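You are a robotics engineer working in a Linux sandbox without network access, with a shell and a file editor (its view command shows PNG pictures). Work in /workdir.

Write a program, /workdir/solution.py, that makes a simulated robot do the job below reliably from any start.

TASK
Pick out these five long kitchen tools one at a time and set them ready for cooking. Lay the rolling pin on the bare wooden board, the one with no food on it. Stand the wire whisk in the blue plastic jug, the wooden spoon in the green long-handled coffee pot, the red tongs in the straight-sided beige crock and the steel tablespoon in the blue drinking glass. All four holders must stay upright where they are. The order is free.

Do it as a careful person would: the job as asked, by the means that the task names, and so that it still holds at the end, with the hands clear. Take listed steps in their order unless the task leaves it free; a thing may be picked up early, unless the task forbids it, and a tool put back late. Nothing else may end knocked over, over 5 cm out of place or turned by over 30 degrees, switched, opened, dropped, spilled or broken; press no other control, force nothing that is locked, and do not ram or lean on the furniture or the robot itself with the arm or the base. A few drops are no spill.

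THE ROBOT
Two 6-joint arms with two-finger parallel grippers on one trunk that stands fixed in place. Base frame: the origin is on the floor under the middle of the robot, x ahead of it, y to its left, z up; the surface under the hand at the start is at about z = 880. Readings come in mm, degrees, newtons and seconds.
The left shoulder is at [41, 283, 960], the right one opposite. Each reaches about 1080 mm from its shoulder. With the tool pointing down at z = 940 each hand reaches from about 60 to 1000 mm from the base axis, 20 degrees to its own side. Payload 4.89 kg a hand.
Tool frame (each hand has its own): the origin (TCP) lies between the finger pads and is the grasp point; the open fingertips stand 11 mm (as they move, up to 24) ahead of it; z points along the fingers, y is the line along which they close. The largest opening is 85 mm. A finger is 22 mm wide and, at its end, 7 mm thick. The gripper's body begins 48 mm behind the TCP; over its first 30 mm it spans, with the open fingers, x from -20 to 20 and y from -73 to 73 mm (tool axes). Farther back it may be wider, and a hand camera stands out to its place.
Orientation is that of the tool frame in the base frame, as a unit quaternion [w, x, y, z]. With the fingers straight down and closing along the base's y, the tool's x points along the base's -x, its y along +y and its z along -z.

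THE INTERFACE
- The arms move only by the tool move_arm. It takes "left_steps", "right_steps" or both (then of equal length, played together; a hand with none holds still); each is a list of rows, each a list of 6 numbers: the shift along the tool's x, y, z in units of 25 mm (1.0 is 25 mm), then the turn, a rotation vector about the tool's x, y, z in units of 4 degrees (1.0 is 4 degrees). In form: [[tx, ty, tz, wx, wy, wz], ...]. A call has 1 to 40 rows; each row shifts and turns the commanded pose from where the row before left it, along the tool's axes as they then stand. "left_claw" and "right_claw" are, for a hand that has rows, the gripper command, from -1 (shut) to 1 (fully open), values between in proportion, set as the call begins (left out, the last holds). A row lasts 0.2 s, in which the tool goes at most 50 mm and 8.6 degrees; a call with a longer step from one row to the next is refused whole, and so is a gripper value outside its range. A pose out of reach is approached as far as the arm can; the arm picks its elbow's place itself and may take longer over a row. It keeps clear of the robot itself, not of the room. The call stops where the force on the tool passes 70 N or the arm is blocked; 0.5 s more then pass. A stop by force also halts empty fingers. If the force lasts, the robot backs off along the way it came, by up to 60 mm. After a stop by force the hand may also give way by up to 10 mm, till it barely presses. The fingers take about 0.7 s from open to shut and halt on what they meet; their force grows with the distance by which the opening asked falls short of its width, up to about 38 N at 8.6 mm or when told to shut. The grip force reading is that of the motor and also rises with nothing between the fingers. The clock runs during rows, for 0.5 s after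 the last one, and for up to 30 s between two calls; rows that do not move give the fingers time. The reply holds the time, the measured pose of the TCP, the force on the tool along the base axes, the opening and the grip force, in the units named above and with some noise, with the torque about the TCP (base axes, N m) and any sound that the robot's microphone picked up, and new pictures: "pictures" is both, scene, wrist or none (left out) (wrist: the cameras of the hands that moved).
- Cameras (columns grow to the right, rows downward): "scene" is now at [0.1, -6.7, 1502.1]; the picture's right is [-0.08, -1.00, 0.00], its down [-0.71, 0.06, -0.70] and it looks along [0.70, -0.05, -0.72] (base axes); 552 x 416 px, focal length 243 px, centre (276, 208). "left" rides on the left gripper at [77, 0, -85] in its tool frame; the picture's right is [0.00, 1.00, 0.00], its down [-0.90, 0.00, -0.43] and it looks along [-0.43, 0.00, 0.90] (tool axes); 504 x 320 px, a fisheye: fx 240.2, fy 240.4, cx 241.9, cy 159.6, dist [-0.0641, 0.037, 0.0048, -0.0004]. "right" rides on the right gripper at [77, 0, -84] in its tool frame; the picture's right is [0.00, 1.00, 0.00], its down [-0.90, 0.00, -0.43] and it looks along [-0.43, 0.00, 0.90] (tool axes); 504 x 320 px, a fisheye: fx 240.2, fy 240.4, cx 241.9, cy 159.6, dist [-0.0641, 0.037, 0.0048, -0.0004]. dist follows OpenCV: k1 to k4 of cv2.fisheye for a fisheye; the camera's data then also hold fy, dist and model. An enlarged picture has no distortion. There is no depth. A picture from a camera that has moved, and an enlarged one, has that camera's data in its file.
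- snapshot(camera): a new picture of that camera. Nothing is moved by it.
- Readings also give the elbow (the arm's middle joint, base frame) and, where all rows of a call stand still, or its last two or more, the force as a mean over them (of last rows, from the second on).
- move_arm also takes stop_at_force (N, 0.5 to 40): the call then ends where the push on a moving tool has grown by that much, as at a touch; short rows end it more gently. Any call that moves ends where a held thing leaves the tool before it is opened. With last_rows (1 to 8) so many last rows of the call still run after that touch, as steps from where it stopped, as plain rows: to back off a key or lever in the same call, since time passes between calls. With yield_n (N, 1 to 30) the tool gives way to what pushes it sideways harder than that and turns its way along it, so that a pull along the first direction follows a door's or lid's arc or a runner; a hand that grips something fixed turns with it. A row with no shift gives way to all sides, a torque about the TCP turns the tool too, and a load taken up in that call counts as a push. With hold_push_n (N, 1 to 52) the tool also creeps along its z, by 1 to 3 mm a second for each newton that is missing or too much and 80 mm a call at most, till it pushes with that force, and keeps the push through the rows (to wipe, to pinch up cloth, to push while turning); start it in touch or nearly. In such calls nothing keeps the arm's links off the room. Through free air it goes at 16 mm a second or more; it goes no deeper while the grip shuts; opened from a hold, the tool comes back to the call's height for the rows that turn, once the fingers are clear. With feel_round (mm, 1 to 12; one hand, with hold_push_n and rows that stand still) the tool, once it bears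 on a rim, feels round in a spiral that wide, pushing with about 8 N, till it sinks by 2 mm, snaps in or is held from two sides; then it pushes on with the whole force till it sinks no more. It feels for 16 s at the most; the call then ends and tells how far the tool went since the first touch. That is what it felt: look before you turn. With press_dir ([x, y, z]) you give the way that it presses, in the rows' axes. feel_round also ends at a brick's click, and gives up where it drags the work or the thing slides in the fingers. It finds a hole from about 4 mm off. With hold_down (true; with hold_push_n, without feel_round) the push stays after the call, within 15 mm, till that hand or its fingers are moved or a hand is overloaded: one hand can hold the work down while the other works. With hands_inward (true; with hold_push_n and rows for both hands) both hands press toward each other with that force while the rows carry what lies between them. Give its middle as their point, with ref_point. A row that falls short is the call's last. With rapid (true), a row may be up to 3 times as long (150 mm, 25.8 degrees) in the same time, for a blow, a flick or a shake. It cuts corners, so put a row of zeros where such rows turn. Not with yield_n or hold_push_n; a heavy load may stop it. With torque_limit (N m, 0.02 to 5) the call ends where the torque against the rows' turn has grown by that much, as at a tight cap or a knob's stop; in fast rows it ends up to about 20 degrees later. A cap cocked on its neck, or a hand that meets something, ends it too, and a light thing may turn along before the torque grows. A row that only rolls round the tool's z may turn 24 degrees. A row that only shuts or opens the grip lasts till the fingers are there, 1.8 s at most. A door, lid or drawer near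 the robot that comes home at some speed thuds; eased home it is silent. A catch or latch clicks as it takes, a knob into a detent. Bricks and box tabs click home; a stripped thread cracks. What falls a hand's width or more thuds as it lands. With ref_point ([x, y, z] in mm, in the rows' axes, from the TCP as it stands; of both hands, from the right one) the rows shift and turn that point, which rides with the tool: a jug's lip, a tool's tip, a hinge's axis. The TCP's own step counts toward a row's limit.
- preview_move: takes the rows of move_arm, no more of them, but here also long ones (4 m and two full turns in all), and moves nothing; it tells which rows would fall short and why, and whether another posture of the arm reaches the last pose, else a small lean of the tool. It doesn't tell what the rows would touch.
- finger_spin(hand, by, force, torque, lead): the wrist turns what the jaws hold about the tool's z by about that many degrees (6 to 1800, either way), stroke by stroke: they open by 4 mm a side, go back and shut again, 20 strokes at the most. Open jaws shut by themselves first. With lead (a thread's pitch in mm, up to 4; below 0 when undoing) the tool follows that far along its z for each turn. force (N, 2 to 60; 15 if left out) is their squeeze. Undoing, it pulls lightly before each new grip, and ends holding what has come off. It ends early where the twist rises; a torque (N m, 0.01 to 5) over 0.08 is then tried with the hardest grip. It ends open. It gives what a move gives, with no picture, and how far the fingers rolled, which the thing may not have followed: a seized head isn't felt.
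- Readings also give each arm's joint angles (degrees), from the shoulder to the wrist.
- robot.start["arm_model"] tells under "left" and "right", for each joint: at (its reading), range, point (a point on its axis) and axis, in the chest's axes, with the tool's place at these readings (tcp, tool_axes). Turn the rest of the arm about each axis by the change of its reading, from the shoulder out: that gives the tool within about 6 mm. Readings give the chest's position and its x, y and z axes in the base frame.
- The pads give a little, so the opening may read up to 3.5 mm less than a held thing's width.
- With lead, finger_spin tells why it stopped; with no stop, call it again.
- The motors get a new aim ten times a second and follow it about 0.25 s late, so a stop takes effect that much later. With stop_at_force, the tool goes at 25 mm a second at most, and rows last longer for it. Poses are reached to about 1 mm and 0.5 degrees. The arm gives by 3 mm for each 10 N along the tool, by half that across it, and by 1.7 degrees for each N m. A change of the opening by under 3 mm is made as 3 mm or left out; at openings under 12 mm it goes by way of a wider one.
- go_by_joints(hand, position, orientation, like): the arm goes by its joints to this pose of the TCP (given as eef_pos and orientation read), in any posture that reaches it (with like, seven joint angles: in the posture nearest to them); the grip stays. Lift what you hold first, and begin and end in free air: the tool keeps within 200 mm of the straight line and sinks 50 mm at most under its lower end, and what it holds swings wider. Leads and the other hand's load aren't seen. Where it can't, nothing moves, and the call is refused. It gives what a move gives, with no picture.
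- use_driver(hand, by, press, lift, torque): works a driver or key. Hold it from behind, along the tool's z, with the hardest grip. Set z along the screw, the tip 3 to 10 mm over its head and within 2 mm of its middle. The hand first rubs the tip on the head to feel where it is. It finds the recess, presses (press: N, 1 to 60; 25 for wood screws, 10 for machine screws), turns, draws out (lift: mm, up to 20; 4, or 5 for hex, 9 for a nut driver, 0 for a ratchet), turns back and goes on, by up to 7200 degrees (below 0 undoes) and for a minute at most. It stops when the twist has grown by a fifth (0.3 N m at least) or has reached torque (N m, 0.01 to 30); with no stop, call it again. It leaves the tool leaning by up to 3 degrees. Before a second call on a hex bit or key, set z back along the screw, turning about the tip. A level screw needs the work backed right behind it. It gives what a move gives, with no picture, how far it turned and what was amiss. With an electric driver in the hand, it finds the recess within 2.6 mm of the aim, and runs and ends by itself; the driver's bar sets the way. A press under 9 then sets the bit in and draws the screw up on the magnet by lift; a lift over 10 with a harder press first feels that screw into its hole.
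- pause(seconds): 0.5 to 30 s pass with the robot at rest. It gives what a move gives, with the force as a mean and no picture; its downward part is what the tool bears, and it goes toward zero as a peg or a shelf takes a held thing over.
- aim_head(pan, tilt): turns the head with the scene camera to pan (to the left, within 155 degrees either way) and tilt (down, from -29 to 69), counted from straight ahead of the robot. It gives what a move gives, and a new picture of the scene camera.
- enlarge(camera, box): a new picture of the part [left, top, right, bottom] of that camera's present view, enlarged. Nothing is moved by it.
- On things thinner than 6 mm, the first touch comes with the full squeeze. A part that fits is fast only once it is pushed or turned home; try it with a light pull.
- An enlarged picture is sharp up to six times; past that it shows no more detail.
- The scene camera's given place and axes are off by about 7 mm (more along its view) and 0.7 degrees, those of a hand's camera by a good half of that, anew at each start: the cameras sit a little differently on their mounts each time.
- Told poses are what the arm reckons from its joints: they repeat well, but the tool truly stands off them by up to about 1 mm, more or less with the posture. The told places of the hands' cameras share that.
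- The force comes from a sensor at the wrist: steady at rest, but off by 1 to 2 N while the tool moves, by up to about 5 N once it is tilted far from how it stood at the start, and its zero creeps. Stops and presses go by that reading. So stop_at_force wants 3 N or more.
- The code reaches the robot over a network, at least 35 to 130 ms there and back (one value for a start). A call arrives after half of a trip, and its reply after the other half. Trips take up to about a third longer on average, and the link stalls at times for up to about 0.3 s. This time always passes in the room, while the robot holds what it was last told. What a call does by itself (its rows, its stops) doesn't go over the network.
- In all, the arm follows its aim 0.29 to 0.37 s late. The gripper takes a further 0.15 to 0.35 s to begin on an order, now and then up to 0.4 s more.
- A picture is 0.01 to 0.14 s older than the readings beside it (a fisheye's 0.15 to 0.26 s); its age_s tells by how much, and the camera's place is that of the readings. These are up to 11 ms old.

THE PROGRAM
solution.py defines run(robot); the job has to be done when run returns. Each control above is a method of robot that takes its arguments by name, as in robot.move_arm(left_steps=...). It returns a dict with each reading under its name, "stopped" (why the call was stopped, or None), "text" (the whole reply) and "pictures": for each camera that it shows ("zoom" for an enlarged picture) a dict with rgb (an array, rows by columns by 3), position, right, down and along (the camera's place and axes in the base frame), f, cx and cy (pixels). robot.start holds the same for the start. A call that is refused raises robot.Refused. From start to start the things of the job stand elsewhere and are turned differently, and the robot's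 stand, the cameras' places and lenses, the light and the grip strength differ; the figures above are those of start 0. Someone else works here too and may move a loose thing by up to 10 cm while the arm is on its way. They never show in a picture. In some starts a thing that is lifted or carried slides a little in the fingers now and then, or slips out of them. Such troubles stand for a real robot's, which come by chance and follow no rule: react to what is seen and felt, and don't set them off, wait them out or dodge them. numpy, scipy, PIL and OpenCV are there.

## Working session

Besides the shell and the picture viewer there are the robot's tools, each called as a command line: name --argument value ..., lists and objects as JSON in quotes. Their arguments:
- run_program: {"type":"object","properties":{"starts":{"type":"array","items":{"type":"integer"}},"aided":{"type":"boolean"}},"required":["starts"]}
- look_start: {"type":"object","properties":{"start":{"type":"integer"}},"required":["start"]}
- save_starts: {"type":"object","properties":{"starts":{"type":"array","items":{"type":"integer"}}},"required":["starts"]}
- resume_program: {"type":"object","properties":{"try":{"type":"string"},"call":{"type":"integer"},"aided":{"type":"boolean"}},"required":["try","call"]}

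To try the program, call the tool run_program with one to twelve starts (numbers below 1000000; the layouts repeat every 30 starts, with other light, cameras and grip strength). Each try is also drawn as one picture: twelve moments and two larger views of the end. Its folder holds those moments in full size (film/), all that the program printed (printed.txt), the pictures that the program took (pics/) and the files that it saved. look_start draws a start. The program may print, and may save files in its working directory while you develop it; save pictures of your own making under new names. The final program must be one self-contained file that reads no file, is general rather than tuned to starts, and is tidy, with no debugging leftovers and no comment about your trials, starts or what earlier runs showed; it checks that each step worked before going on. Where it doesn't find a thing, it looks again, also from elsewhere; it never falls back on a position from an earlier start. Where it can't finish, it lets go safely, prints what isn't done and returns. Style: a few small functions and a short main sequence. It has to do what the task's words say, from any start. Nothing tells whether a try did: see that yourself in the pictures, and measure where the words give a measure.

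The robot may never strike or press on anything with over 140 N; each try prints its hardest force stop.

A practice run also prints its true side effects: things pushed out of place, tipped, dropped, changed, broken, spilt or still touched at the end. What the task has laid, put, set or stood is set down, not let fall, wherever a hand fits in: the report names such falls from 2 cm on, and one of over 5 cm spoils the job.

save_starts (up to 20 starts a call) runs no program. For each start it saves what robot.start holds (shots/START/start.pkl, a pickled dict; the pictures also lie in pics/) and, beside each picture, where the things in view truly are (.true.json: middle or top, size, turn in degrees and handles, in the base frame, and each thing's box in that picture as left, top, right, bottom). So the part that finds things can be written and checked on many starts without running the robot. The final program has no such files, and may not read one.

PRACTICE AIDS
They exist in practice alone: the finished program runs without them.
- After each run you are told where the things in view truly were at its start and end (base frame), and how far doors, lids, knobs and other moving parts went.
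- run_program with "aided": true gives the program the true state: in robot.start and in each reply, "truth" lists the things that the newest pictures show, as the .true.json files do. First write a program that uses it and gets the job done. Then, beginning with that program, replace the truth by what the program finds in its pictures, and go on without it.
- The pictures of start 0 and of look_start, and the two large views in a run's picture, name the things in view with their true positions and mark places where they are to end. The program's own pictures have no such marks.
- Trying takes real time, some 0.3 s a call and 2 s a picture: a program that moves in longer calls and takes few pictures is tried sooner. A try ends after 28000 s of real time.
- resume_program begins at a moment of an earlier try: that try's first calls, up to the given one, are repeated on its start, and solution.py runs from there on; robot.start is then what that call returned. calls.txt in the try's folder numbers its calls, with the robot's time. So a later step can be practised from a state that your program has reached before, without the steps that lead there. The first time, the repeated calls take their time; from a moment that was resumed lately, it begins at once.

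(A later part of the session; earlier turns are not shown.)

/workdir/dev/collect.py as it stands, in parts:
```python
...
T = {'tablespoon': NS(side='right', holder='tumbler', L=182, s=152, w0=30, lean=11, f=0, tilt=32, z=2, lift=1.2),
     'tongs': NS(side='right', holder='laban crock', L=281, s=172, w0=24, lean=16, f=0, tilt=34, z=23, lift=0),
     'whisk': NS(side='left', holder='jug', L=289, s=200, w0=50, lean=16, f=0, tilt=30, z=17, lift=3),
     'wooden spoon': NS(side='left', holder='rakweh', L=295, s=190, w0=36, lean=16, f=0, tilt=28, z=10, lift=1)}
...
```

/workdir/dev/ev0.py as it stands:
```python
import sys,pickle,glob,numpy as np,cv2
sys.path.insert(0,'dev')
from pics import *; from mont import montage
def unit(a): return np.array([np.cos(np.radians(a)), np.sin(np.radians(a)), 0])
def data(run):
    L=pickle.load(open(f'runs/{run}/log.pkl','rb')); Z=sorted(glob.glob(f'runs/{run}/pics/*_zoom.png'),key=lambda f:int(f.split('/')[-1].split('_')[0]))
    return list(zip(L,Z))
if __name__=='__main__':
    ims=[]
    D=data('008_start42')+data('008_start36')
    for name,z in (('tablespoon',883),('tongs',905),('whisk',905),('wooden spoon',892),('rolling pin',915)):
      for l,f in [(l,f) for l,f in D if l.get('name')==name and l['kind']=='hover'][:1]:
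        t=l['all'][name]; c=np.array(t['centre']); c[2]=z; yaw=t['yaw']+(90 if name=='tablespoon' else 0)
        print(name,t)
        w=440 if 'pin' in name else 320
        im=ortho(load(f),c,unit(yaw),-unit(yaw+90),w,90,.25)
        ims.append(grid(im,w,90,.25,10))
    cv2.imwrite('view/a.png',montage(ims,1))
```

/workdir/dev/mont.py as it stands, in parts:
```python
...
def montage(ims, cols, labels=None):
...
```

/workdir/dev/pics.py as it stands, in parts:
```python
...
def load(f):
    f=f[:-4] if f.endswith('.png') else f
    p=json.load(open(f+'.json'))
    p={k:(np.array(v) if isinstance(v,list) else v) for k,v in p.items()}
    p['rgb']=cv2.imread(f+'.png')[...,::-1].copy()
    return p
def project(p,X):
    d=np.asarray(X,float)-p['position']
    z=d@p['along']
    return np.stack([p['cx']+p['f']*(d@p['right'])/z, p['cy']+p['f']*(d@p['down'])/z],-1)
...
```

View /workdir/view/a.png

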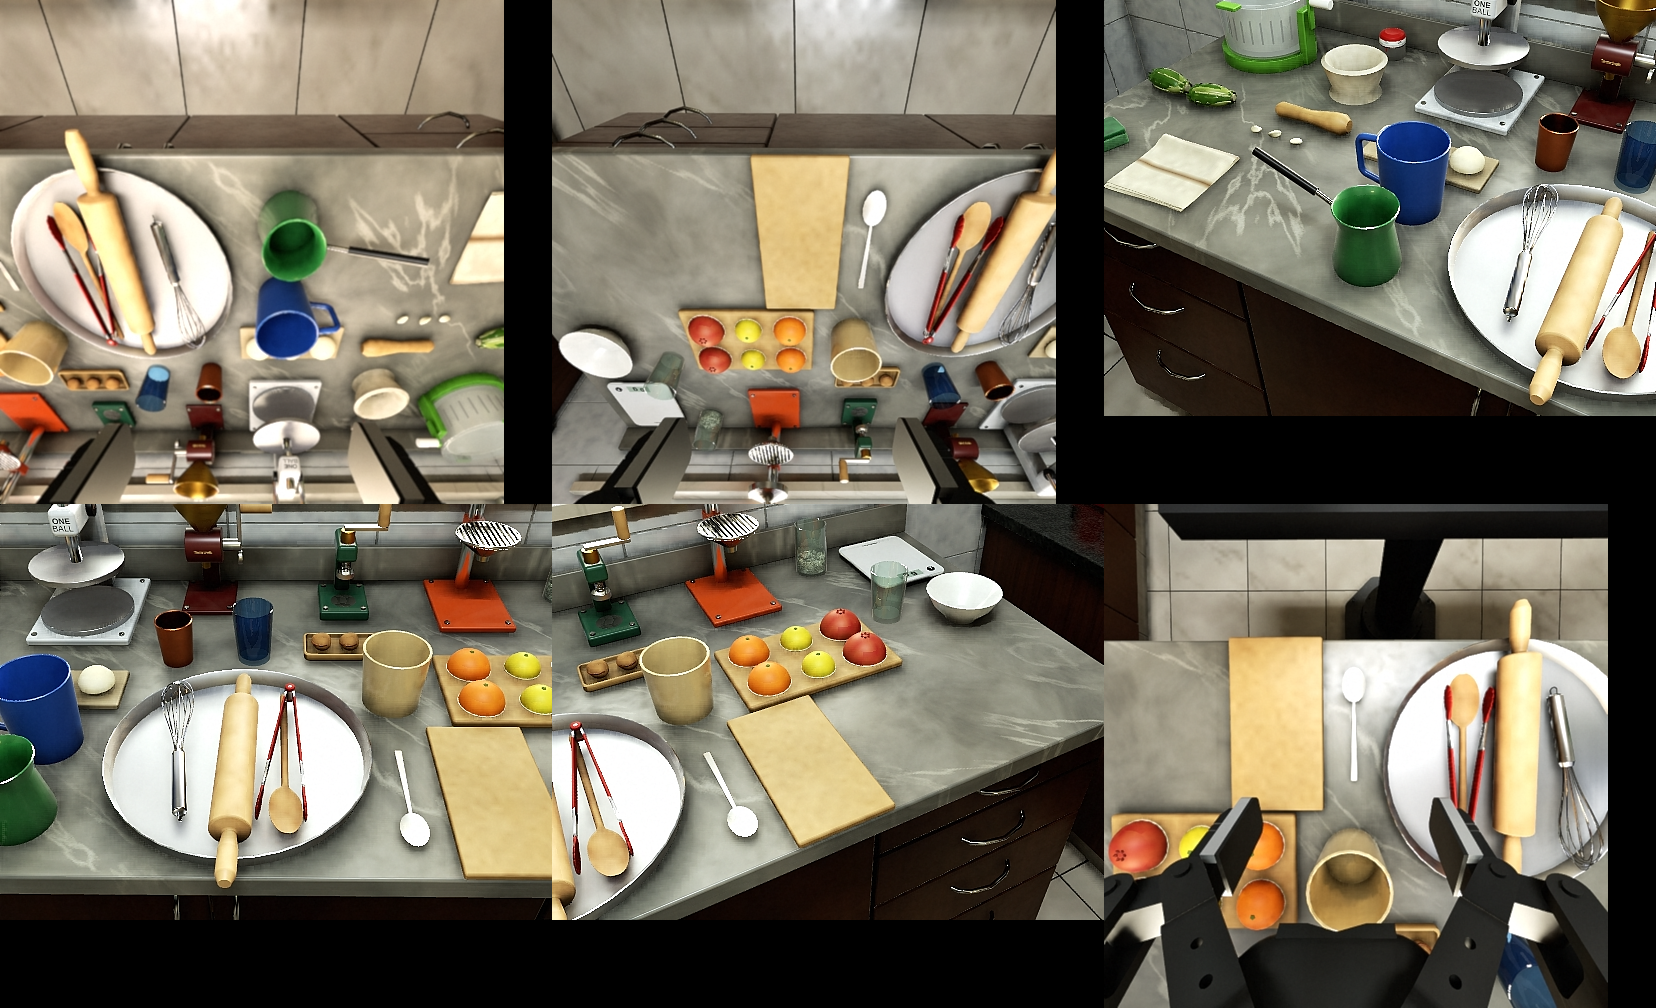

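```bash
cd /workdir; cat > dev/vis.py <<'E'
import cv2
import numpy as np

UP = np.array([0.0, 0.0, 1.0])
COUNTER = 880.0
# Hue (degrees), its half range, least and greatest saturation.
COLOURS = {'wood': (36, 20, .17, .68), 'red': (356, 18, .42, 2), 'blue': (218, 28, .42, 2),
           'green': (140, 32, .3, 2), 'steel': (0, 400, -1, .33), 'vivid': (30, 55, .62, 2)}


def heading(yaw):
    yaw = np.radians(yaw)
    return np.stack([np.cos(yaw), np.sin(yaw), 0 * yaw], -1)


def blur(image, sigma):
    return cv2.GaussianBlur(image, (0, 0), sigma)


def resample(line, count):
    line = np.array(line, float)
    run = np.r_[0, np.cumsum(np.linalg.norm(np.diff(line, axis=0), axis=1))]
    return np.stack([np.interp(np.linspace(0, run[-1], count), run, c) for c in line.T], 1)


def ring(x, radius, start=0, stop=180):
    turn = np.radians(np.linspace(start, stop, 20))
    return np.c_[x + 0 * turn, radius * np.sin(turn), radius * np.cos(turn)]


class Shape:
    """Half the outline of a thing, mirrored: x runs along it, y across it, z out of its plane.

    A shape that is not flat is round, and is rolled about x to face the camera."""

    def __init__(self, colour, profile, wires=(), flat=False, tone=None, inset=2.5, outset=6):
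        self.colour, self.tone, self.flat = colour, tone or colour, flat
        half = resample(np.pad(profile, ((0, 0), (0, 1))), 33)
        normal = np.cross(UP, np.gradient(half, axis=0))
        normal /= np.linalg.norm(normal, axis=1, keepdims=True)
        lines = [half, *(resample(wire, 17) for wire in wires)]
        self.starts, self.ends, self.inside, self.outside = (
            np.vstack([points, points * (1, -1, 1)]).astype(np.float32) for points in
            (np.vstack([line[:-1] for line in lines]), np.vstack([line[1:] for line in lines]),
             half - inset * normal, half + outset * normal))


class View:
    """A pinhole picture, prepared for matching shapes."""

    def __init__(self, picture, correction=0):
        right, down, along = (np.array(picture[k]) for k in ('right', 'down', 'along'))
        self.eye = np.array(picture['position']) + correction
        self.camera = np.array([picture['f'] * right + picture['cx'] * along,
                                picture['f'] * down + picture['cy'] * along, along])
        self.rgb = blur(np.asarray(picture['rgb'], np.float32), .7)
        slope = cv2.Sobel(self.rgb, -1, 1, 0, scale=1 / 8) + 1j * cv2.Sobel(self.rgb, -1, 0, 1, scale=1 / 8)
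        energy = (abs(slope) ** 2).mean(2)
        field = (slope ** 2).mean(2) / (energy + 20 + THIN * blur(energy, 2))
        self.edges = {sigma: blur(field.real, sigma) + 1j * blur(field.imag, sigma) for sigma in (1.2, 3)}
        hue, saturation, _ = cv2.split(cv2.cvtColor(self.rgb + 3, cv2.COLOR_RGB2HSV))
        self.maps = {
            name: np.clip(np.minimum.reduce([(reach - abs((hue - middle + 180) % 360 - 180)) / 8,
                                             (saturation - low) / .1, (high - saturation) / .1]) + .5, 0, 1)
            for name, (middle, reach, low, high) in COLOURS.items()}
        self.maps['bright'] = self.rgb.min(2) / 40
        self.maps['wiry'] = blur(energy / (energy + 100), 1.5)

    def pixels(self, points, origin, frame):
        mapping = (self.camera @ frame).astype(np.float32)
        offset = ((origin - self.eye) @ self.camera.T).astype(np.float32)
        ray = mapping @ points.T.astype(np.float32) + offset[..., None]
        return (ray[..., 0, :] + 1j * ray[..., 1, :]) / np.maximum(ray[..., 2, :], 1)

    def sample(self, image, pixels):
        rows, columns = image.shape
        x, y = pixels.real.astype(np.int32), pixels.imag.astype(np.int32)
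        seen = (x >= 0) & (x < columns) & (y >= 0) & (y < rows)
        return image.ravel()[(y * columns + x) * seen] * seen

    def match(self, shape, origin, axis, across, sigma, detail=False):
        if not shape.flat:
            across = np.cross(self.eye - origin, axis)
            across /= np.linalg.norm(across, axis=-1, keepdims=True)
        origin, axis, across = np.broadcast_arrays(origin, axis, across)
        frame = np.stack([axis, across, np.cross(axis, across)], -1)
        start, end, inside, outside = (self.pixels(points, origin, frame) for points in
                                       (shape.starts, shape.ends, shape.inside, shape.outside))
        along = (end - start).conj() / (abs(end - start) + 1e-3)
        edge = -(self.sample(self.edges[sigma], (start + end) / 2) * along * along).real
        tone = self.maps[shape.tone]
        contrast = np.clip(self.sample(tone, inside) - self.sample(tone, outside), -1, 1)
        purity = self.sample(self.maps[shape.colour], inside)
        if detail: return edge, contrast, purity, start, end
        return SCORE(edge, contrast, purity)

    def outlines(self, height):
        """Places (x, y, yaw) of the picture's edges, taken to lie at a height."""
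        field = self.edges[1.2]
        y, x = np.nonzero(abs(field[::2, ::2]) > .4)
        pixel = 2 * (x + 1j * y) + .5 + .5j
        ends = []
        for step in (0, 1j * np.sqrt(field[2 * y, 2 * x])):
            ray = np.c_[(pixel + step).real, (pixel + step).imag, np.ones(len(x))] @ np.linalg.inv(self.camera).T
            ends.append(self.eye + ray * (height - self.eye[2]) / np.minimum(ray[:, 2:], -1e-3))
        step = ends[1] - ends[0]
        return np.c_[ends[0][:, :2], np.degrees(np.arctan2(step[:, 1], step[:, 0]))]

import os
THIN = float(os.environ.get('THIN', 0))
def both(v):
    v = v.reshape(len(v), 2, -1)
    return (v.min(1).mean(1) + v.mean((1, 2))) / 2
def SCORE(edge, contrast, purity):
    return (.6 * both(edge) + .4 * both(contrast)) * purity.mean(1)


def best_fit(score, seeds, spread):
    """The best parameters near any of the seeds, and their score."""
    random = np.random.default_rng(0)
    rough = np.concatenate([score(part, 3) for part in np.array_split(seeds, len(seeds) // 2000 + 1)])
    best = seeds[np.argsort(-rough)[:150]]
    for scale, sigma, keep in ((1, 3, 40), (.6, 3, 20), (.4, 1.2, 12), (.3, 1.2, 6), (.15, 1.2, 3), (.08, 1.2, 1)):
        steps = random.normal(size=(60, len(spread))) * spread * scale
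        steps[0] = 0
        trials = best[:, None] + steps
        scores = score(trials.reshape(-1, len(spread)), sigma).reshape(len(best), -1)
        order = np.argsort(-scores.max(1))[:keep]
        best = trials[order, scores.argmax(1)[order]]
    return best[0], float(scores.max())


SHAPES = {
    'tablespoon': Shape('steel', [(0, 0), (4, 10), (14, 17), (28, 19.5), (42, 17), (52, 10), (56, 2.7), (182, 5.4), (182, 0)], flat=True, tone='bright'),
    'wooden spoon': Shape('wood', [(0, 0), (6, 5.6), (212, 5), (222, 14), (238, 21.5), (258, 24), (278, 21.5), (293, 14), (299, 6), (299, 0)], flat=True, inset=4),
    'whisk': Shape('steel', [(0, 0), (3, 10), (12, 19), (30, 25.5), (48, 27), (75, 23.5), (110, 14), (145, 6), (167, 4.5), (170, 10), (278, 9.5), (281, 2)], [[(10, 8, 0), (48, 15, 0), (110, 8, 0), (150, 2, 0)]], tone='wiry', outset=12),
    'tongs': Shape('red', [(0, 2), (4, 8), (14, 9), (38, 11), (281, 37.5)], flat=True),
    'rolling pin': Shape('wood', [(0, 0), (0, 7), (12, 13), (45, 13), (73, 10), (75, 27.5), (345, 27.5), (347, 10), (375, 13), (408, 13), (420, 7), (420, 0)], inset=5),
    'board': Shape('wood', [(0, 0), (0, 75), (280, 75), (280, 0)], flat=True, inset=8, outset=10),
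    'jug': Shape('blue', [(0, 50), (130, 58)], [ring(130, 58), ring(130, 55), ring(0, 50, 0, 90)], inset=5),
    'pot': Shape('green', [(0, 51), (20, 53), (50, 46), (80, 40), (110, 48)], [ring(110, 48), ring(110, 46), ring(0, 51, 0, 90)], inset=5),
    'crock': Shape('wood', [(0, 47), (105, 54)], [ring(105, 54), ring(105, 49), ring(0, 47, 0, 90)], inset=5),
    'glass': Shape('blue', [(0, 29), (105, 35.5)], [ring(105, 35.5), ring(105, 33), ring(0, 29, 0, 90)], inset=5),
}
FINGERS = Shape('steel', [(-26.5, 49.6), (11, 49.6), (11, 42.6), (-26.5, 42.6), (-26.5, 49.6)], [[(11, 42.6, 0), (11, 42.6, 22), (-26.5, 42.6, 22)]], flat=True)
REST = {'tablespoon': 885, 'wooden spoon': 892, 'whisk': 903, 'tongs': 908, 'rolling pin': 914, 'board': 892}
LENGTH = {'tablespoon': 182, 'wooden spoon': 299, 'whisk': 289, 'tongs': 281, 'rolling pin': 420, 'board': 280}


def grid(*ranges):
    return np.stack(np.meshgrid(*ranges), -1).reshape(-1, len(ranges)).astype(float)


def on_counter(places):
    return places[(abs(places[:, 0] - 700) < 300) & (abs(places[:, 1]) < 800)]


def lying_frame(name, poses):
    axis = heading(poses[:, 2])
    return np.c_[poses[:, :2], np.full(len(poses), REST[name])] - LENGTH[name] / 2 * axis, axis, heading(poses[:, 2] + 90)


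def find_lying(view, name):
    shape = SHAPES[name]
    edges = view.outlines(REST[name])
    steps = shape.ends - shape.starts
    k = ANCHOR[name]
    x, y, _ = (shape.starts[k] + shape.ends[k]) / 2
    seeds = []
    for turn in (0, 180):
        yaw = edges[:, 2] + turn - np.degrees(np.arctan2(steps[k, 1], steps[k, 0]))
        middle = edges[:, :2] - ((x - LENGTH[name] / 2) * heading(yaw) + y * heading(yaw + 90))[:, :2]
        seeds.append(np.c_[middle, yaw])
    seeds = on_counter(np.vstack(seeds))
    return best_fit(lambda poses, sigma: view.match(shape, *lying_frame(name, poses), sigma), seeds, np.array([5, 5, 2.5]))


ANCHOR = {'tablespoon': 22, 'wooden spoon': 12, 'whisk': 26, 'tongs': 14, 'rolling pin': 16, 'board': 16}


def find_holder(view, name):
    seeds = grid(np.arange(420, 1120, 7), np.arange(-750, 750, 7))
    return best_fit(lambda p, sigma: view.match(SHAPES[name], np.c_[p, np.full(len(p), COUNTER)], UP, None, sigma), seeds, np.array([5, 5]))


def calibrate(view, p, R):
    span = np.arange(-10, 11, 1.5)
    return best_fit(lambda shift, sigma: view.match(FINGERS, p + ([11, 0, 0] - shift) @ R.T, R[:, 2], R[:, 1], sigma, True)[0].mean(1), grid(span, span, span), np.ones(3))
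E
cat > dev/ev1.py <<'E'
import sys,time,os,json; sys.path.insert(0,'dev')
from ev0 import *; from vis import *
from multiprocessing import Pool
cv2.setNumThreads(1)
TN={'board':'bread board','jug':'jug','pot':'rakweh','crock':'laban crock','glass':'tumbler'}
RUNS=sorted(os.path.basename(os.path.dirname(f)) for f in glob.glob('runs/01[34]*/log.pkl'))
def wrap(a): return (a+180)%360-180
def true_pose(name,T):
    t=T.get(TN.get(name,name))
    if t is None: return None
    if 'top' in t: return np.array(t['top'][:2])
    c=np.array(t['centre'])
    if c[2]>935: return None
    if name=='tablespoon': return np.r_[c[:2]+3*unit(t['yaw']+90)[:2],t['yaw']-90]
    if name=='tongs': return np.r_[(np.array(t['handles'][0])+(140.5-119)*unit(t['yaw']))[:2],t['yaw']]
    if name=='whisk': return np.r_[c[:2],t['yaw']+180]
    return np.r_[c[:2],t['yaw']]
def draw(im,v,shape,o,a,b,col=(0,255,0)):
    e,i,out,s,t=v.match(shape,o,a,b,1.2,True)
    for k in range(s.shape[1]):
        c=(0,255,0) if e[0,k]>.4 else (0,255,255) if e[0,k]>0 else (0,0,255)
        m=(s[0,k]+t[0,k])/2*im.shape[1]/v.rgb.shape[1]
        if abs(m)<1e4: cv2.circle(im,(int(m.real),int(m.imag)),1,c,-1)
def frame(name,p):
    return lying_frame(name,p[None]) if len(p)==3 else (np.r_[p,880][None],UP,None)
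def cal_of(run):
    fn=f'runs/{run}/cal.pkl'
    if not os.path.exists(fn):
        D=data(run)
        c={side:np.array([calibrate(View(load(f)),l['p'],l['R'])[0] for l,f in D if l['kind'] in('above','parkview') and l['side']==side]) for side in ('left','right')}
        print(run,{k:(np.median(v,0).round(1),np.ptp(v,axis=0).round(1)) for k,v in c.items()})
        pickle.dump({k:np.median(v,0) for k,v in c.items()},open(fn,'wb'))
    return pickle.load(open(fn,'rb'))
def views(run,want=lambda l,f:True):
    cal=cal_of(run)
    for l,f in data(run):
        if not want(l,f): continue
        p=load(f); yield l,f,p,View(p,l['R']@cal[l['side']] if 'R' in l else 0)
def tag(f): return f.split('start')[1].split('/')[0]+'/'+f[-12:-9]
def error(name,q,tp):
    e=q-tp
    if len(e)==3:
        e[2]=wrap(e[2]) if name not in('board','rolling pin') else wrap(2*e[2])/2
        e[:2]=e[:2]@unit(tp[2])[:2],e[:2]@unit(tp[2]+90)[:2]
    return e
NAMES=sys.argv[1].split(',') if len(sys.argv)>1 and sys.argv[1]!='all' else list(SHAPES)
def one(run):
    out=[]
    for l,f,p,v in views(run,lambda l,f:l['kind'] in('survey','survey_hand','final_hand','mid_hand') or l['kind'] in('above','hover') and l['name'] in NAMES):
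        for name in NAMES:
            if l['kind'] in('above','hover') and l['name']!=name: continue
            tp=true_pose(name,l['all'])
            q,s=find_lying(v,name) if name in REST else find_holder(v,name)
            e=error(name,q,tp) if tp is not None else None
            out.append(dict(name=name,run=run,kind=l['kind'],s=s,e=e,ok=e is not None and abs(e).max()<25,tag=tag(f),lying=tp is not None))
    return out
if __name__=='__main__':
    for r in RUNS: cal_of(r)
    R=sum(Pool(2).map(one,RUNS),[])
    for name in NAMES:
        r=[x for x in R if x['name']==name]; print('==',name)
        for kind in ('survey_hand','survey','mid_hand','final_hand','above','hover'):
            k=[x for x in r if x['kind']==kind]
            if not k: continue
            best=[max([x for x in k if x['run']==run],key=lambda x:x['s']*x['ok']) for run in RUNS if any(x['run']==run and x['lying'] for x in k)]
            false=sorted((x for x in k if not x['ok']),key=lambda x:-x['s'])[:2]
            best.sort(key=lambda x:x['s']*x['ok']); E=np.array([x['e'] for x in best if x['ok']])
            print(f'  {kind:11s}','true',' '.join('%.2f'%(x['s']*x['ok'])+(f"({x['tag']})" if i==0 else '') for i,x in enumerate(best[:3]+best[-1:])),'| false',' '.join('%.2f(%s)'%(x['s'],x['tag']) for x in false),'| err',*((E.mean(0).round(1),abs(E-E.mean(0)).max(0).round(1)) if len(E) else ()))
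E
export OMP_NUM_THREADS=1 OPENBLAS_NUM_THREADS=1; time python3 dev/ev1.py all
```

```text
013_start31 {'left': (array([-0.2,  0.9,  4.6]), array([0.3, 0.1, 0.3])), 'right': (array([ 2.8,  0.3, -4.6]), array([0.3, 0.6, 1.7]))}
013_start54 {'left': (array([-1.5, -2. , -3. ]), array([1. , 0.5, 0.2])), 'right': (array([ 1. , -0.8, -1.6]), array([1.7, 0.3, 0.5]))}
013_start72 {'left': (array([ 1.5, -5.3, -0.5]), array([1. , 0.5, 0.4])), 'right': (array([ 4.6,  1.3, -6.3]), array([1.5, 0.2, 0.8]))}
014_start62 {'left': (array([-2.8,  0.4,  3.2]), array([0.5, 0.6, 0.8])), 'right': (array([ 4.6, -1.2, -1.6]), array([0.7, 0.6, 0.4]))}
014_start65 {'left': (array([ 0. ,  1.7, -0.6]), array([0.4, 0.2, 0.7])), 'right': (array([1. , 1.5, 0.4]), array([0.4, 0.6, 0.8]))}
014_start70 {'left': (array([-0.2,  3.8,  3.2]), array([0.3, 0.4, 1.1])), 'right': (array([ 2.3,  5.1, -4.5]), array([1.1, 0.3, 1. ]))}
014_start73 {'left': (array([ 6. , -2. , -4.9]), array([0.7, 0.6, 0.9])), 'right': (array([-1.1, -1.4,  0.2]), array([0.6, 0.7, 0.3]))}
014_start76 {'left': (array([-3.8, -1.6,  1.8]), array([1.2, 0.4, 0.4])), 'right': (array([-0. ,  2.7,  4.1]), array([0.6, 0.1, 0.5]))}
014_start78 {'left': (array([-7.2,  0.3,  0. ]), array([0.9, 0.2, 0.4])), 'right': (array([-0.6, -0.6, -0.6]), array([0.8, 0.3, 0.9]))}
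014_start79 {'left': (array([-0. , -4.9,  3.4]), array([0.8, 0.3, 0.2])), 'right': (array([-0.4,  2.8, -1.5]), array([0.6, 0.4, 0.9]))}
014_start86 {'left': (array([ 2.8,  1.4, -3.2]), array([0.3, 0.3, 2.7])), 'right': (array([ 2.9,  2.5, -4.4]), array([0.7, 0.3, 0.3]))}
014_start89 {'left': (array([-5.7,  3.5, -2. ]), array([0.3, 0.2, 0.2])), 'right': (array([-3.3, -2.2,  6.1]), array([0.5, 0.1, 0.6]))}
== tablespoon
  survey_hand true 0.79(76/004) 0.85 0.85 0.88 | false 0.73(89/003) 0.68(70/003) | err [-3.2 -0.1 -0.3] [4.1 7.3 1.2]
  survey      true 0.80(65/008) 0.80 0.81 0.86 | false 0.65(76/006) 0.64(89/006) | err [-2.8 -0.1 -0.3] [15.4 14.   2.8]
  mid_hand    true  | false 0.73(89/108) 0.67(65/135) | err
  final_hand  true  | false 0.68(78/209) 0.67(65/232) | err
  above       true 0.00(31/012) 0.69 0.69 0.90 | false 0.59(31/012) | err [-2.4  0.1 -0.1] [1.7 4.1 0.6]
  hover       true 0.69(31/015) 0.77 0.78 0.87 | false  | err [-4.1  0.3 -0.1] [1.8 2.1 0.6]
== wooden spoon
  survey_hand true 0.55(70/004) 0.57 0.58 0.68 | false 0.44(54/003) 0.41(70/003) | err [ 1.1 -2.  -0.5] [4.2 8.  1.1]
  survey      true 0.65(79/006) 0.66 0.66 0.72 | false 0.36(86/007) 0.31(65/006) | err [-3.2 -0.5  0.1] [11.8  8.   1.1]
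  mid_hand    true 0.85(70/109) 0.85 0.86 0.90 | false  | err [-0.   1.2  0. ] [4.5 5.8 1.3]
  final_hand  true  | false 0.76(54/182) 0.74(76/179) | err
  above       true 0.84(76/148) 0.89 0.90 0.92 | false  | err [ 2.5  0.2 -0. ] [3.  3.2 0.5]
  hover       true 0.83(70/151) 0.88 0.89 0.90 | false  | err [ 2.4  0.3 -0.1] [2.4 2.  0.5]
== whisk
  survey_hand true 0.37(89/003) 0.37 0.38 0.45 | false 0.36(79/004) 0.34(76/004) | err [6.9 1.  0.4] [ 5.1 19.2  6.4]
  survey      true 0.35(89/008) 0.39 0.40 0.51 | false 0.29(65/010) 0.28(76/010) | err [10.4  4.   0. ] [13.3 14.9  2.9]
  mid_hand    true 0.00(54/110) 0.00 0.00 0.51 | false 0.54(65/135) 0.53(89/108) | err [6.7 2.4 2. ] [ 8.7 10.   5. ]
  final_hand  true  | false 0.40(78/209) 0.39(62/207) | err
  above       true 0.41(76/115) 0.53 0.53 0.66 | false  | err [1.  0.4 0.6] [8.4 5.6 3.3]
  hover       true 0.52(70/118) 0.54 0.58 0.67 | false  | err [-3.3  1.4  0.2] [1.3 5.5 2.4]
== tongs
  survey_hand true 0.48(76/004) 0.48 0.49 0.55 | false  | err [-0.5 -0.9  0.6] [7.7 8.1 1. ]
  survey      true 0.00(70/006) 0.38 0.42 0.53 | false 0.50(70/008) 0.49(79/008) | err [ 9.7 -0.6  0.1] [15.8  9.7  1.2]
  mid_hand    true  | false 0.45(76/109) 0.45(79/109) | err
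  final_hand  true  | false 0.45(76/180) 0.45(79/180) | err
  above       true 0.40(78/049) 0.41 0.42 0.57 | false  | err [4.5 0.2 0.2] [5.5 2.3 0.4]
  hover       true 0.57(72/052) 0.57 0.57 0.63 | false  | err [ 5.  -0.2  0.1] [4.2 0.8 0.4]
== rolling pin
  survey_hand true 0.46(70/004) 0.57 0.61 0.76 | false  | err [-6.   0.4 -0.1] [7.7 6.6 1.9]
  survey      true 0.67(76/008) 0.68 0.69 0.74 | false 0.68(62/009) 0.68(76/006) | err [-5.4 -1.4 -0.1] [16.   7.9  0.8]
  mid_hand    true 0.24(86/110) 0.34 0.34 0.56 | false 0.40(76/108) 0.32(79/108) | err [-5.9 -0.4 -0. ] [14.1  6.1  0.5]
  final_hand  true 0.24(86/180) 0.32 0.34 0.55 | false 0.40(76/179) 0.32(79/179) | err [-6.5  0.3  0.1] [14.3 10.   2.2]
  above       true 0.73(31/085) 0.78 0.78 0.84 | false  | err [-2.1 -0.3 -0.2] [4.7 3.1 0.3]
  hover       true 0.67(86/086) 0.68 0.70 0.77 | false  | err [ 3.2 -0.2 -0.1] [10.9  1.7  0.5]
== board
  survey_hand true 0.49(86/005) 0.69 0.69 0.89 | false 0.23(70/003) 0.17(79/003) | err [ 2.1 -0.5 -0.1] [8.4 6.8 0.6]
  survey      true 0.62(70/010) 0.73 0.76 0.88 | false 0.26(62/009) 0.23(79/008) | err [ 1.3 -1.   0. ] [14.3 20.1  1.1]
  mid_hand    true 0.44(86/110) 0.58 0.59 0.75 | false 0.24(70/108) 0.18(79/108) | err [ 2.2 -0.4 -0.1] [6.2 7.3 0.7]
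  final_hand  true 0.43(86/180) 0.58 0.58 0.74 | false 0.22(70/179) 0.18(76/179) | err [ 1.9 -0.4 -0. ] [6.7 7.3 0.8]
== jug
  survey_hand true 0.66(79/003) 0.67 0.69 0.77 | false 0.06(79/004) 0.06(86/005) | err [ 4.1 -1. ] [8.1 3. ]
  survey      true 0.31(70/006) 0.36 0.39 0.79 | false 0.22(70/008) 0.08(54/010) | err [5.8 3.6] [17.5 11.1]
  mid_hand    true 0.66(79/108) 0.68 0.69 0.77 | false 0.06(89/109) 0.06(76/109) | err [ 4.2 -0.7] [7.9 2.4]
  final_hand  true 0.18(70/179) 0.57 0.59 0.76 | false 0.06(76/180) 0.06(89/179) | err [ 3.4 -1. ] [5.8 3.4]
== pot
  survey_hand true 0.00(54/003) 0.00 0.00 0.42 | false 0.33(78/003) 0.33(70/003) | err [2.7 0.2] [4.7 2.1]
  survey      true 0.00(86/007) 0.13 0.16 0.29 | false 0.21(72/010) 0.20(78/010) | err [-0.4  1.4] [14.6 14.1]
  mid_hand    true 0.00(54/110) 0.00 0.00 0.42 | false 0.34(78/108) 0.32(70/108) | err [2.3 0. ] [5.1 2.5]
  final_hand  true 0.00(31/183) 0.00 0.00 0.40 | false 0.33(78/209) 0.30(54/182) | err [2.9 0.7] [4.  1.7]
== crock
  survey_hand true 0.71(70/004) 0.71 0.73 0.79 | false 0.78(76/004) 0.45(76/003) | err [-1.2 -0.3] [6.3 7. ]
  survey      true 0.59(54/010) 0.59 0.60 0.71 | false 0.65(76/010) 0.57(76/008) | err [-0.7  0.8] [24.3 16.5]
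  mid_hand    true 0.66(72/111) 0.66 0.69 0.75 | false 0.18(73/139) 0.15(54/110) | err [-2.1 -0.3] [5.4 7.4]
  final_hand  true 0.65(70/180) 0.66 0.67 0.74 | false 0.26(73/208) 0.15(54/182) | err [-1.9 -0.4] [5.5 7.4]
== glass
  survey_hand true 0.35(73/003) 0.39 0.43 0.71 | false  | err [ 5.  -0.1] [8.5 7.3]
  survey      true 0.00(62/007) 0.00 0.33 0.73 | false 0.69(62/009) 0.58(76/008) | err [2.8 0.5] [ 8.8 17.8]
  mid_hand    true 0.22(73/140) 0.29 0.38 0.62 | false 0.31(73/139) 0.30(31/110) | err [4.  0.8] [10.  10.2]
  final_hand  true 0.22(73/209) 0.28 0.37 0.61 | false 0.60(54/182) 0.44(70/179) | err [4.6 0.8] [ 6.4 10.1]
real	2m50.171s
user	5m11.299s
sys	0m8.223s
```

```bash
cd /workdir; cat > dev/t2.py <<'E'
import sys; sys.path.insert(0,'dev')
from ev1 import *
# usage: t2.py x run/pic:name[:t] ...   crops round the fit (t: draw at truth)
ims=[]
for w in sys.argv[2:]:
    t,name,*opt=w.split(':'); run=[r for r in RUNS if r.endswith('start'+t.split('/')[0])][0]
    for l,f,p,v in views(run,lambda l,f:tag(f)==t):
        q,s=find_lying(v,name) if name in REST else find_holder(v,name)
        if opt: q=true_pose(name,l['all']); s=v.match(SHAPES[name],*frame(name,q),1.2)[0]
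        _,_,_,a,b=v.match(SHAPES[name],*frame(name,q),1.2,True)
        a=a[0]; c=(a.real.min()+a.real.max())/2+1j*(a.imag.min()+a.imag.max())/2; r=max(np.ptp(a.real),np.ptp(a.imag))*.65
        k=200/r; M=np.array([[k,0,200-k*(c.real-.5)],[0,k,200-k*(c.imag-.5)]])
        im=cv2.warpAffine(p['rgb'][...,::-1],M,(400,400),flags=cv2.INTER_CUBIC)
        e=v.match(SHAPES[name],*frame(name,q),1.2,True)[0][0]
        for m,x in zip(((a+b[0])/2-c)*k+200+200j,e): cv2.circle(im,(int(m.real),int(m.imag)),1,(0,255,0) if x>.4 else (0,255,255) if x>0 else (0,0,255),-1)
        cv2.putText(im,'%s %s %.2f'%(t,name[:5],s),(4,16),0,.55,(255,0,255),2); ims.append(im)
cv2.imwrite('view/a.png',montage(ims,4))
E
python3 dev/t2.py all 89/003:tablespoon 70/003:tablespoon 31/012:tablespoon 89/003:whisk 65/135:whisk 70/118:whisk 78/003:pot 78/003:pot:t 86/007:pot:t 76/004:crock 73/003:glass 62/009:glass
```

```text
(no output)
```

View /workdir/view/a.png

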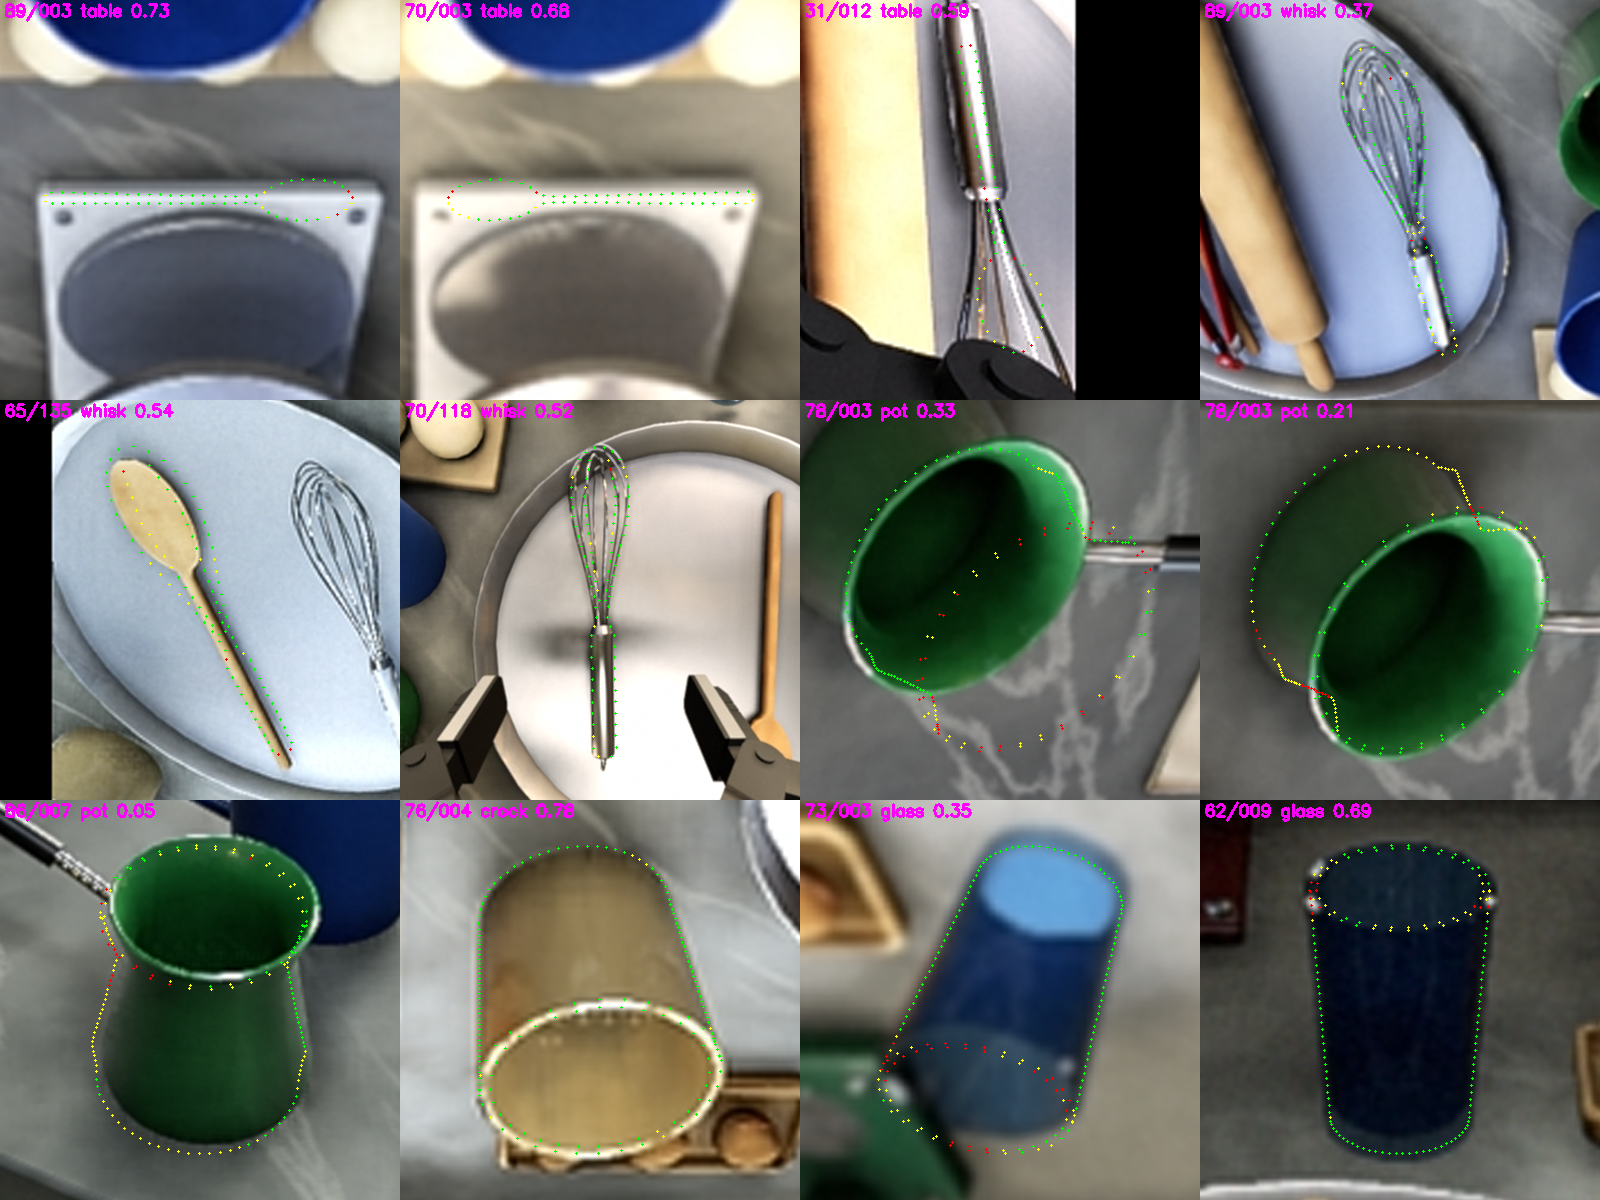

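```bash
cd /workdir; python3 - <<'E'
import sys; sys.argv=sys.argv[:1]; sys.path.insert(0,'dev')
from ev1 import *
for t,name in (('76/004','crock'),('62/009','glass')):
    run=[r for r in RUNS if r.endswith('start'+t.split('/')[0])][0]
    for l,f,p,v in views(run,lambda l,f:tag(f)==t):
        print(t,find_holder(v,name),l['all'].get(TN[name]), TN[name] in l['truth'])
def hs(c):
    h,s,v=cv2.cvtColor(np.float32(c)[None,None]+3,cv2.COLOR_RGB2HSV)[0,0]; return '%3d/%.2f/%3d'%(h,s,v)
for run in RUNS:
    for l,f,p,v in views(run,lambda l,f:l['kind']=='survey_hand'):
        def col(P):
            px=project(p,P).astype(int); px=px[((px>=0)&(px<504)).all(1)]
            return np.median(v.rgb[px[:,1],px[:,0]],0) if len(px) else np.zeros(3)
        T=l['all']; J=np.random.uniform(-1,1,(200,3))*[1,1,0]
        c=col(grid(np.arange(460,1000,20),np.arange(-700,700,20),[880])); g=c.mean()/c
        out=[hs(c)]
        for n,r,z in (('rolling pin',12,925),('round baking tray',150,884))+((('bread board',50,892),('laban crock',20,935),('tablespoon',1,886)) if l['side']=='right' else (('rakweh',25,935),('jug',25,940),('tumbler',15,935))):
            if n in T: k=col(np.r_[T[n].get('centre',T[n].get('top'))[:2],z]+J*r); out.append(n[:5]+' '+hs(k)+'>'+hs(k*g)[:8])
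        print(tag(f),*out)
E
```

```text
76/004 (array([ 845.37492951, -179.16139726]), 0.7827983498573303) None False
62/009 (array([1014.49884745,   -4.20989625]), 0.6861338019371033) {'name': 'tumbler', 'top': [986.0, -12.0, 890.0], 'size': [42.0, 42.0], 'yaw': -158.0} True
31/003  37/0.07/135 rolli  38/0.24/245> 39/0.17 round  38/0.11/209> 39/0.04 jug 223/0.82/ 93>224/0.83 tumbl 221/0.81/ 53>222/0.82
31/004  25/0.19/191 rolli  58/0.19/257>119/0.11 round  24/0.17/236>213/0.03 bread  39/0.34/257> 58/0.18 laban  34/0.43/176> 42/0.30 table  45/0.00/257>208/0.19
54/003  70/0.05/155 rolli  50/0.17/236> 43/0.13 round  31/0.13/189> 12/0.09 rakwe 131/0.80/ 48>133/0.80 jug 223/0.89/ 81>224/0.89 tumbl 218/0.77/ 99>219/0.78
54/004  42/0.15/175 rolli  44/0.19/237> 54/0.05 round  36/0.06/200>227/0.10 bread  42/0.33/220> 43/0.21 laban  41/0.35/160> 43/0.24 table 115/0.00/221>223/0.16
72/003  65/0.07/138 rolli  49/0.32/257> 46/0.27 round  52/0.11/189> 35/0.05 rakwe 132/0.75/ 66>134/0.74 jug 221/0.79/119>222/0.80 tumbl 217/0.76/ 67>219/0.77
72/004  61/0.11/133 rolli  45/0.30/237> 38/0.22 round  77/0.10/158>190/0.03 bread  41/0.42/197> 37/0.35 laban  47/0.35/156> 43/0.27 table 150/0.06/164>217/0.13
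62/003  46/0.13/127 rolli  37/0.32/248> 33/0.22 round  33/0.12/178>279/0.04 rakwe 126/0.79/ 42>128/0.80 jug 221/0.78/ 87>223/0.81 tumbl 218/0.83/ 51>221/0.85
62/004  48/0.17/149 rolli  41/0.33/240> 38/0.20 round  52/0.15/171>205/0.03 bread  42/0.38/219> 41/0.26 laban  41/0.42/150> 40/0.31 table  88/0.02/214>225/0.16
65/003 172/0.06/149 rolli  45/0.20/243> 34/0.24 round  81/0.05/193> 31/0.08 rakwe 136/0.81/ 54>136/0.80 jug 221/0.81/108>222/0.80 tumbl 217/0.84/101>218/0.83
65/004  50/0.16/163 rolli  40/0.27/257> 30/0.13 round 147/0.03/180>222/0.18 bread  41/0.39/223> 37/0.28 laban  41/0.40/158> 39/0.29 table  78/0.03/186>227/0.15
70/003  40/0.24/179 rolli  52/0.33/257> 74/0.16 round  40/0.24/255> 40/0.00 rakwe 127/0.72/ 65>133/0.74 jug 219/0.74/109>223/0.80 tumbl 214/0.73/ 72>219/0.79
70/004  43/0.21/161 rolli  43/0.30/257> 45/0.12 round  41/0.13/180>229/0.09 bread  40/0.42/229> 41/0.27 laban  40/0.44/184> 41/0.29 table  47/0.10/190>223/0.13
73/003  39/0.12/168 rolli  56/0.21/257> 75/0.12 round  12/0.05/201>236/0.08 rakwe 125/0.78/ 41>127/0.78 jug 221/0.72/104>223/0.75 tumbl 217/0.68/ 85>219/0.72
73/004  36/0.20/160 rolli  37/0.33/245> 43/0.16 round  42/0.22/184> 93/0.04 bread  39/0.39/224> 45/0.23 laban  38/0.50/164> 42/0.37 table  38/0.13/162>215/0.09
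76/003  35/0.12/137 rolli  40/0.25/248> 46/0.15 round  34/0.10/189>218/0.02 rakwe 131/0.79/ 52>133/0.80 jug 220/0.81/ 90>222/0.83 tumbl 217/0.76/ 46>219/0.78
76/004  41/0.18/155 rolli  40/0.32/237> 43/0.17 round  34/0.20/208>338/0.03 bread  42/0.40/222> 45/0.27 table 106/0.01/226>221/0.18
78/003  29/0.09/109 rolli  34/0.35/239> 37/0.28 round  15/0.06/173>231/0.04 rakwe 125/0.78/ 30>126/0.79 jug 224/0.88/ 64>224/0.89 tumbl 222/0.82/ 60>223/0.84
78/004  51/0.11/109 rolli  39/0.32/217> 34/0.23 round  38/0.14/147>342/0.04 bread  38/0.41/180> 36/0.34 laban  41/0.48/127> 40/0.41 table 191/0.03/214>225/0.14
79/003  52/0.08/140 rolli  51/0.30/257> 51/0.24 round  57/0.11/195> 67/0.04 rakwe 134/0.72/ 66>137/0.72 jug 222/0.82/103>223/0.83 tumbl 221/0.82/ 58>222/0.83
79/004  42/0.15/132 rolli  39/0.34/237> 38/0.22 round  48/0.07/150>220/0.09 bread  37/0.44/201> 37/0.34 laban  39/0.41/149> 40/0.31 table 211/0.01/238>223/0.16
86/004  78/0.09/115 rolli  42/0.33/238> 33/0.28 round  44/0.15/162> 14/0.09 rakwe 133/0.73/ 55>136/0.72 jug 222/0.85/ 74>224/0.86 tumbl 218/0.84/ 57>221/0.85
86/005  38/0.23/117 rolli  37/0.35/208> 38/0.15 round  38/0.15/142>222/0.10 bread  38/0.47/178> 41/0.31 laban  40/0.40/117> 45/0.22 table  31/0.05/200>224/0.20
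89/003 215/0.03/118 rolli  38/0.32/235> 37/0.34 round 215/0.05/166>214/0.02 rakwe 132/0.77/ 45>131/0.77 jug 225/0.89/ 92>224/0.88 tumbl 222/0.80/ 60>222/0.80
89/004  43/0.12/120 rolli  37/0.35/211> 37/0.26 round 352/0.01/149>229/0.11 bread  36/0.44/178> 36/0.36 laban  41/0.36/142> 42/0.27 table 210/0.05/204>221/0.17
```

```bash
cd /workdir; python3 - <<'E'
import sys; sys.argv=sys.argv[:1]; sys.path.insert(0,'dev')
from ev1 import *
ims=[]
for run in ('014_start70','014_start73','014_start86'):
    D=data(run)
    for name in ('tablespoon','tongs','whisk','wooden spoon'):
        f=[f for l,f in D if l['kind']=='peek' and l['name']==name][-1]
        ims.append(cv2.resize(cv2.imread(f),(420,420),interpolation=cv2.INTER_AREA))
cv2.imwrite('view/a.png',montage(ims,4))
E
```

```text
(no output)
```

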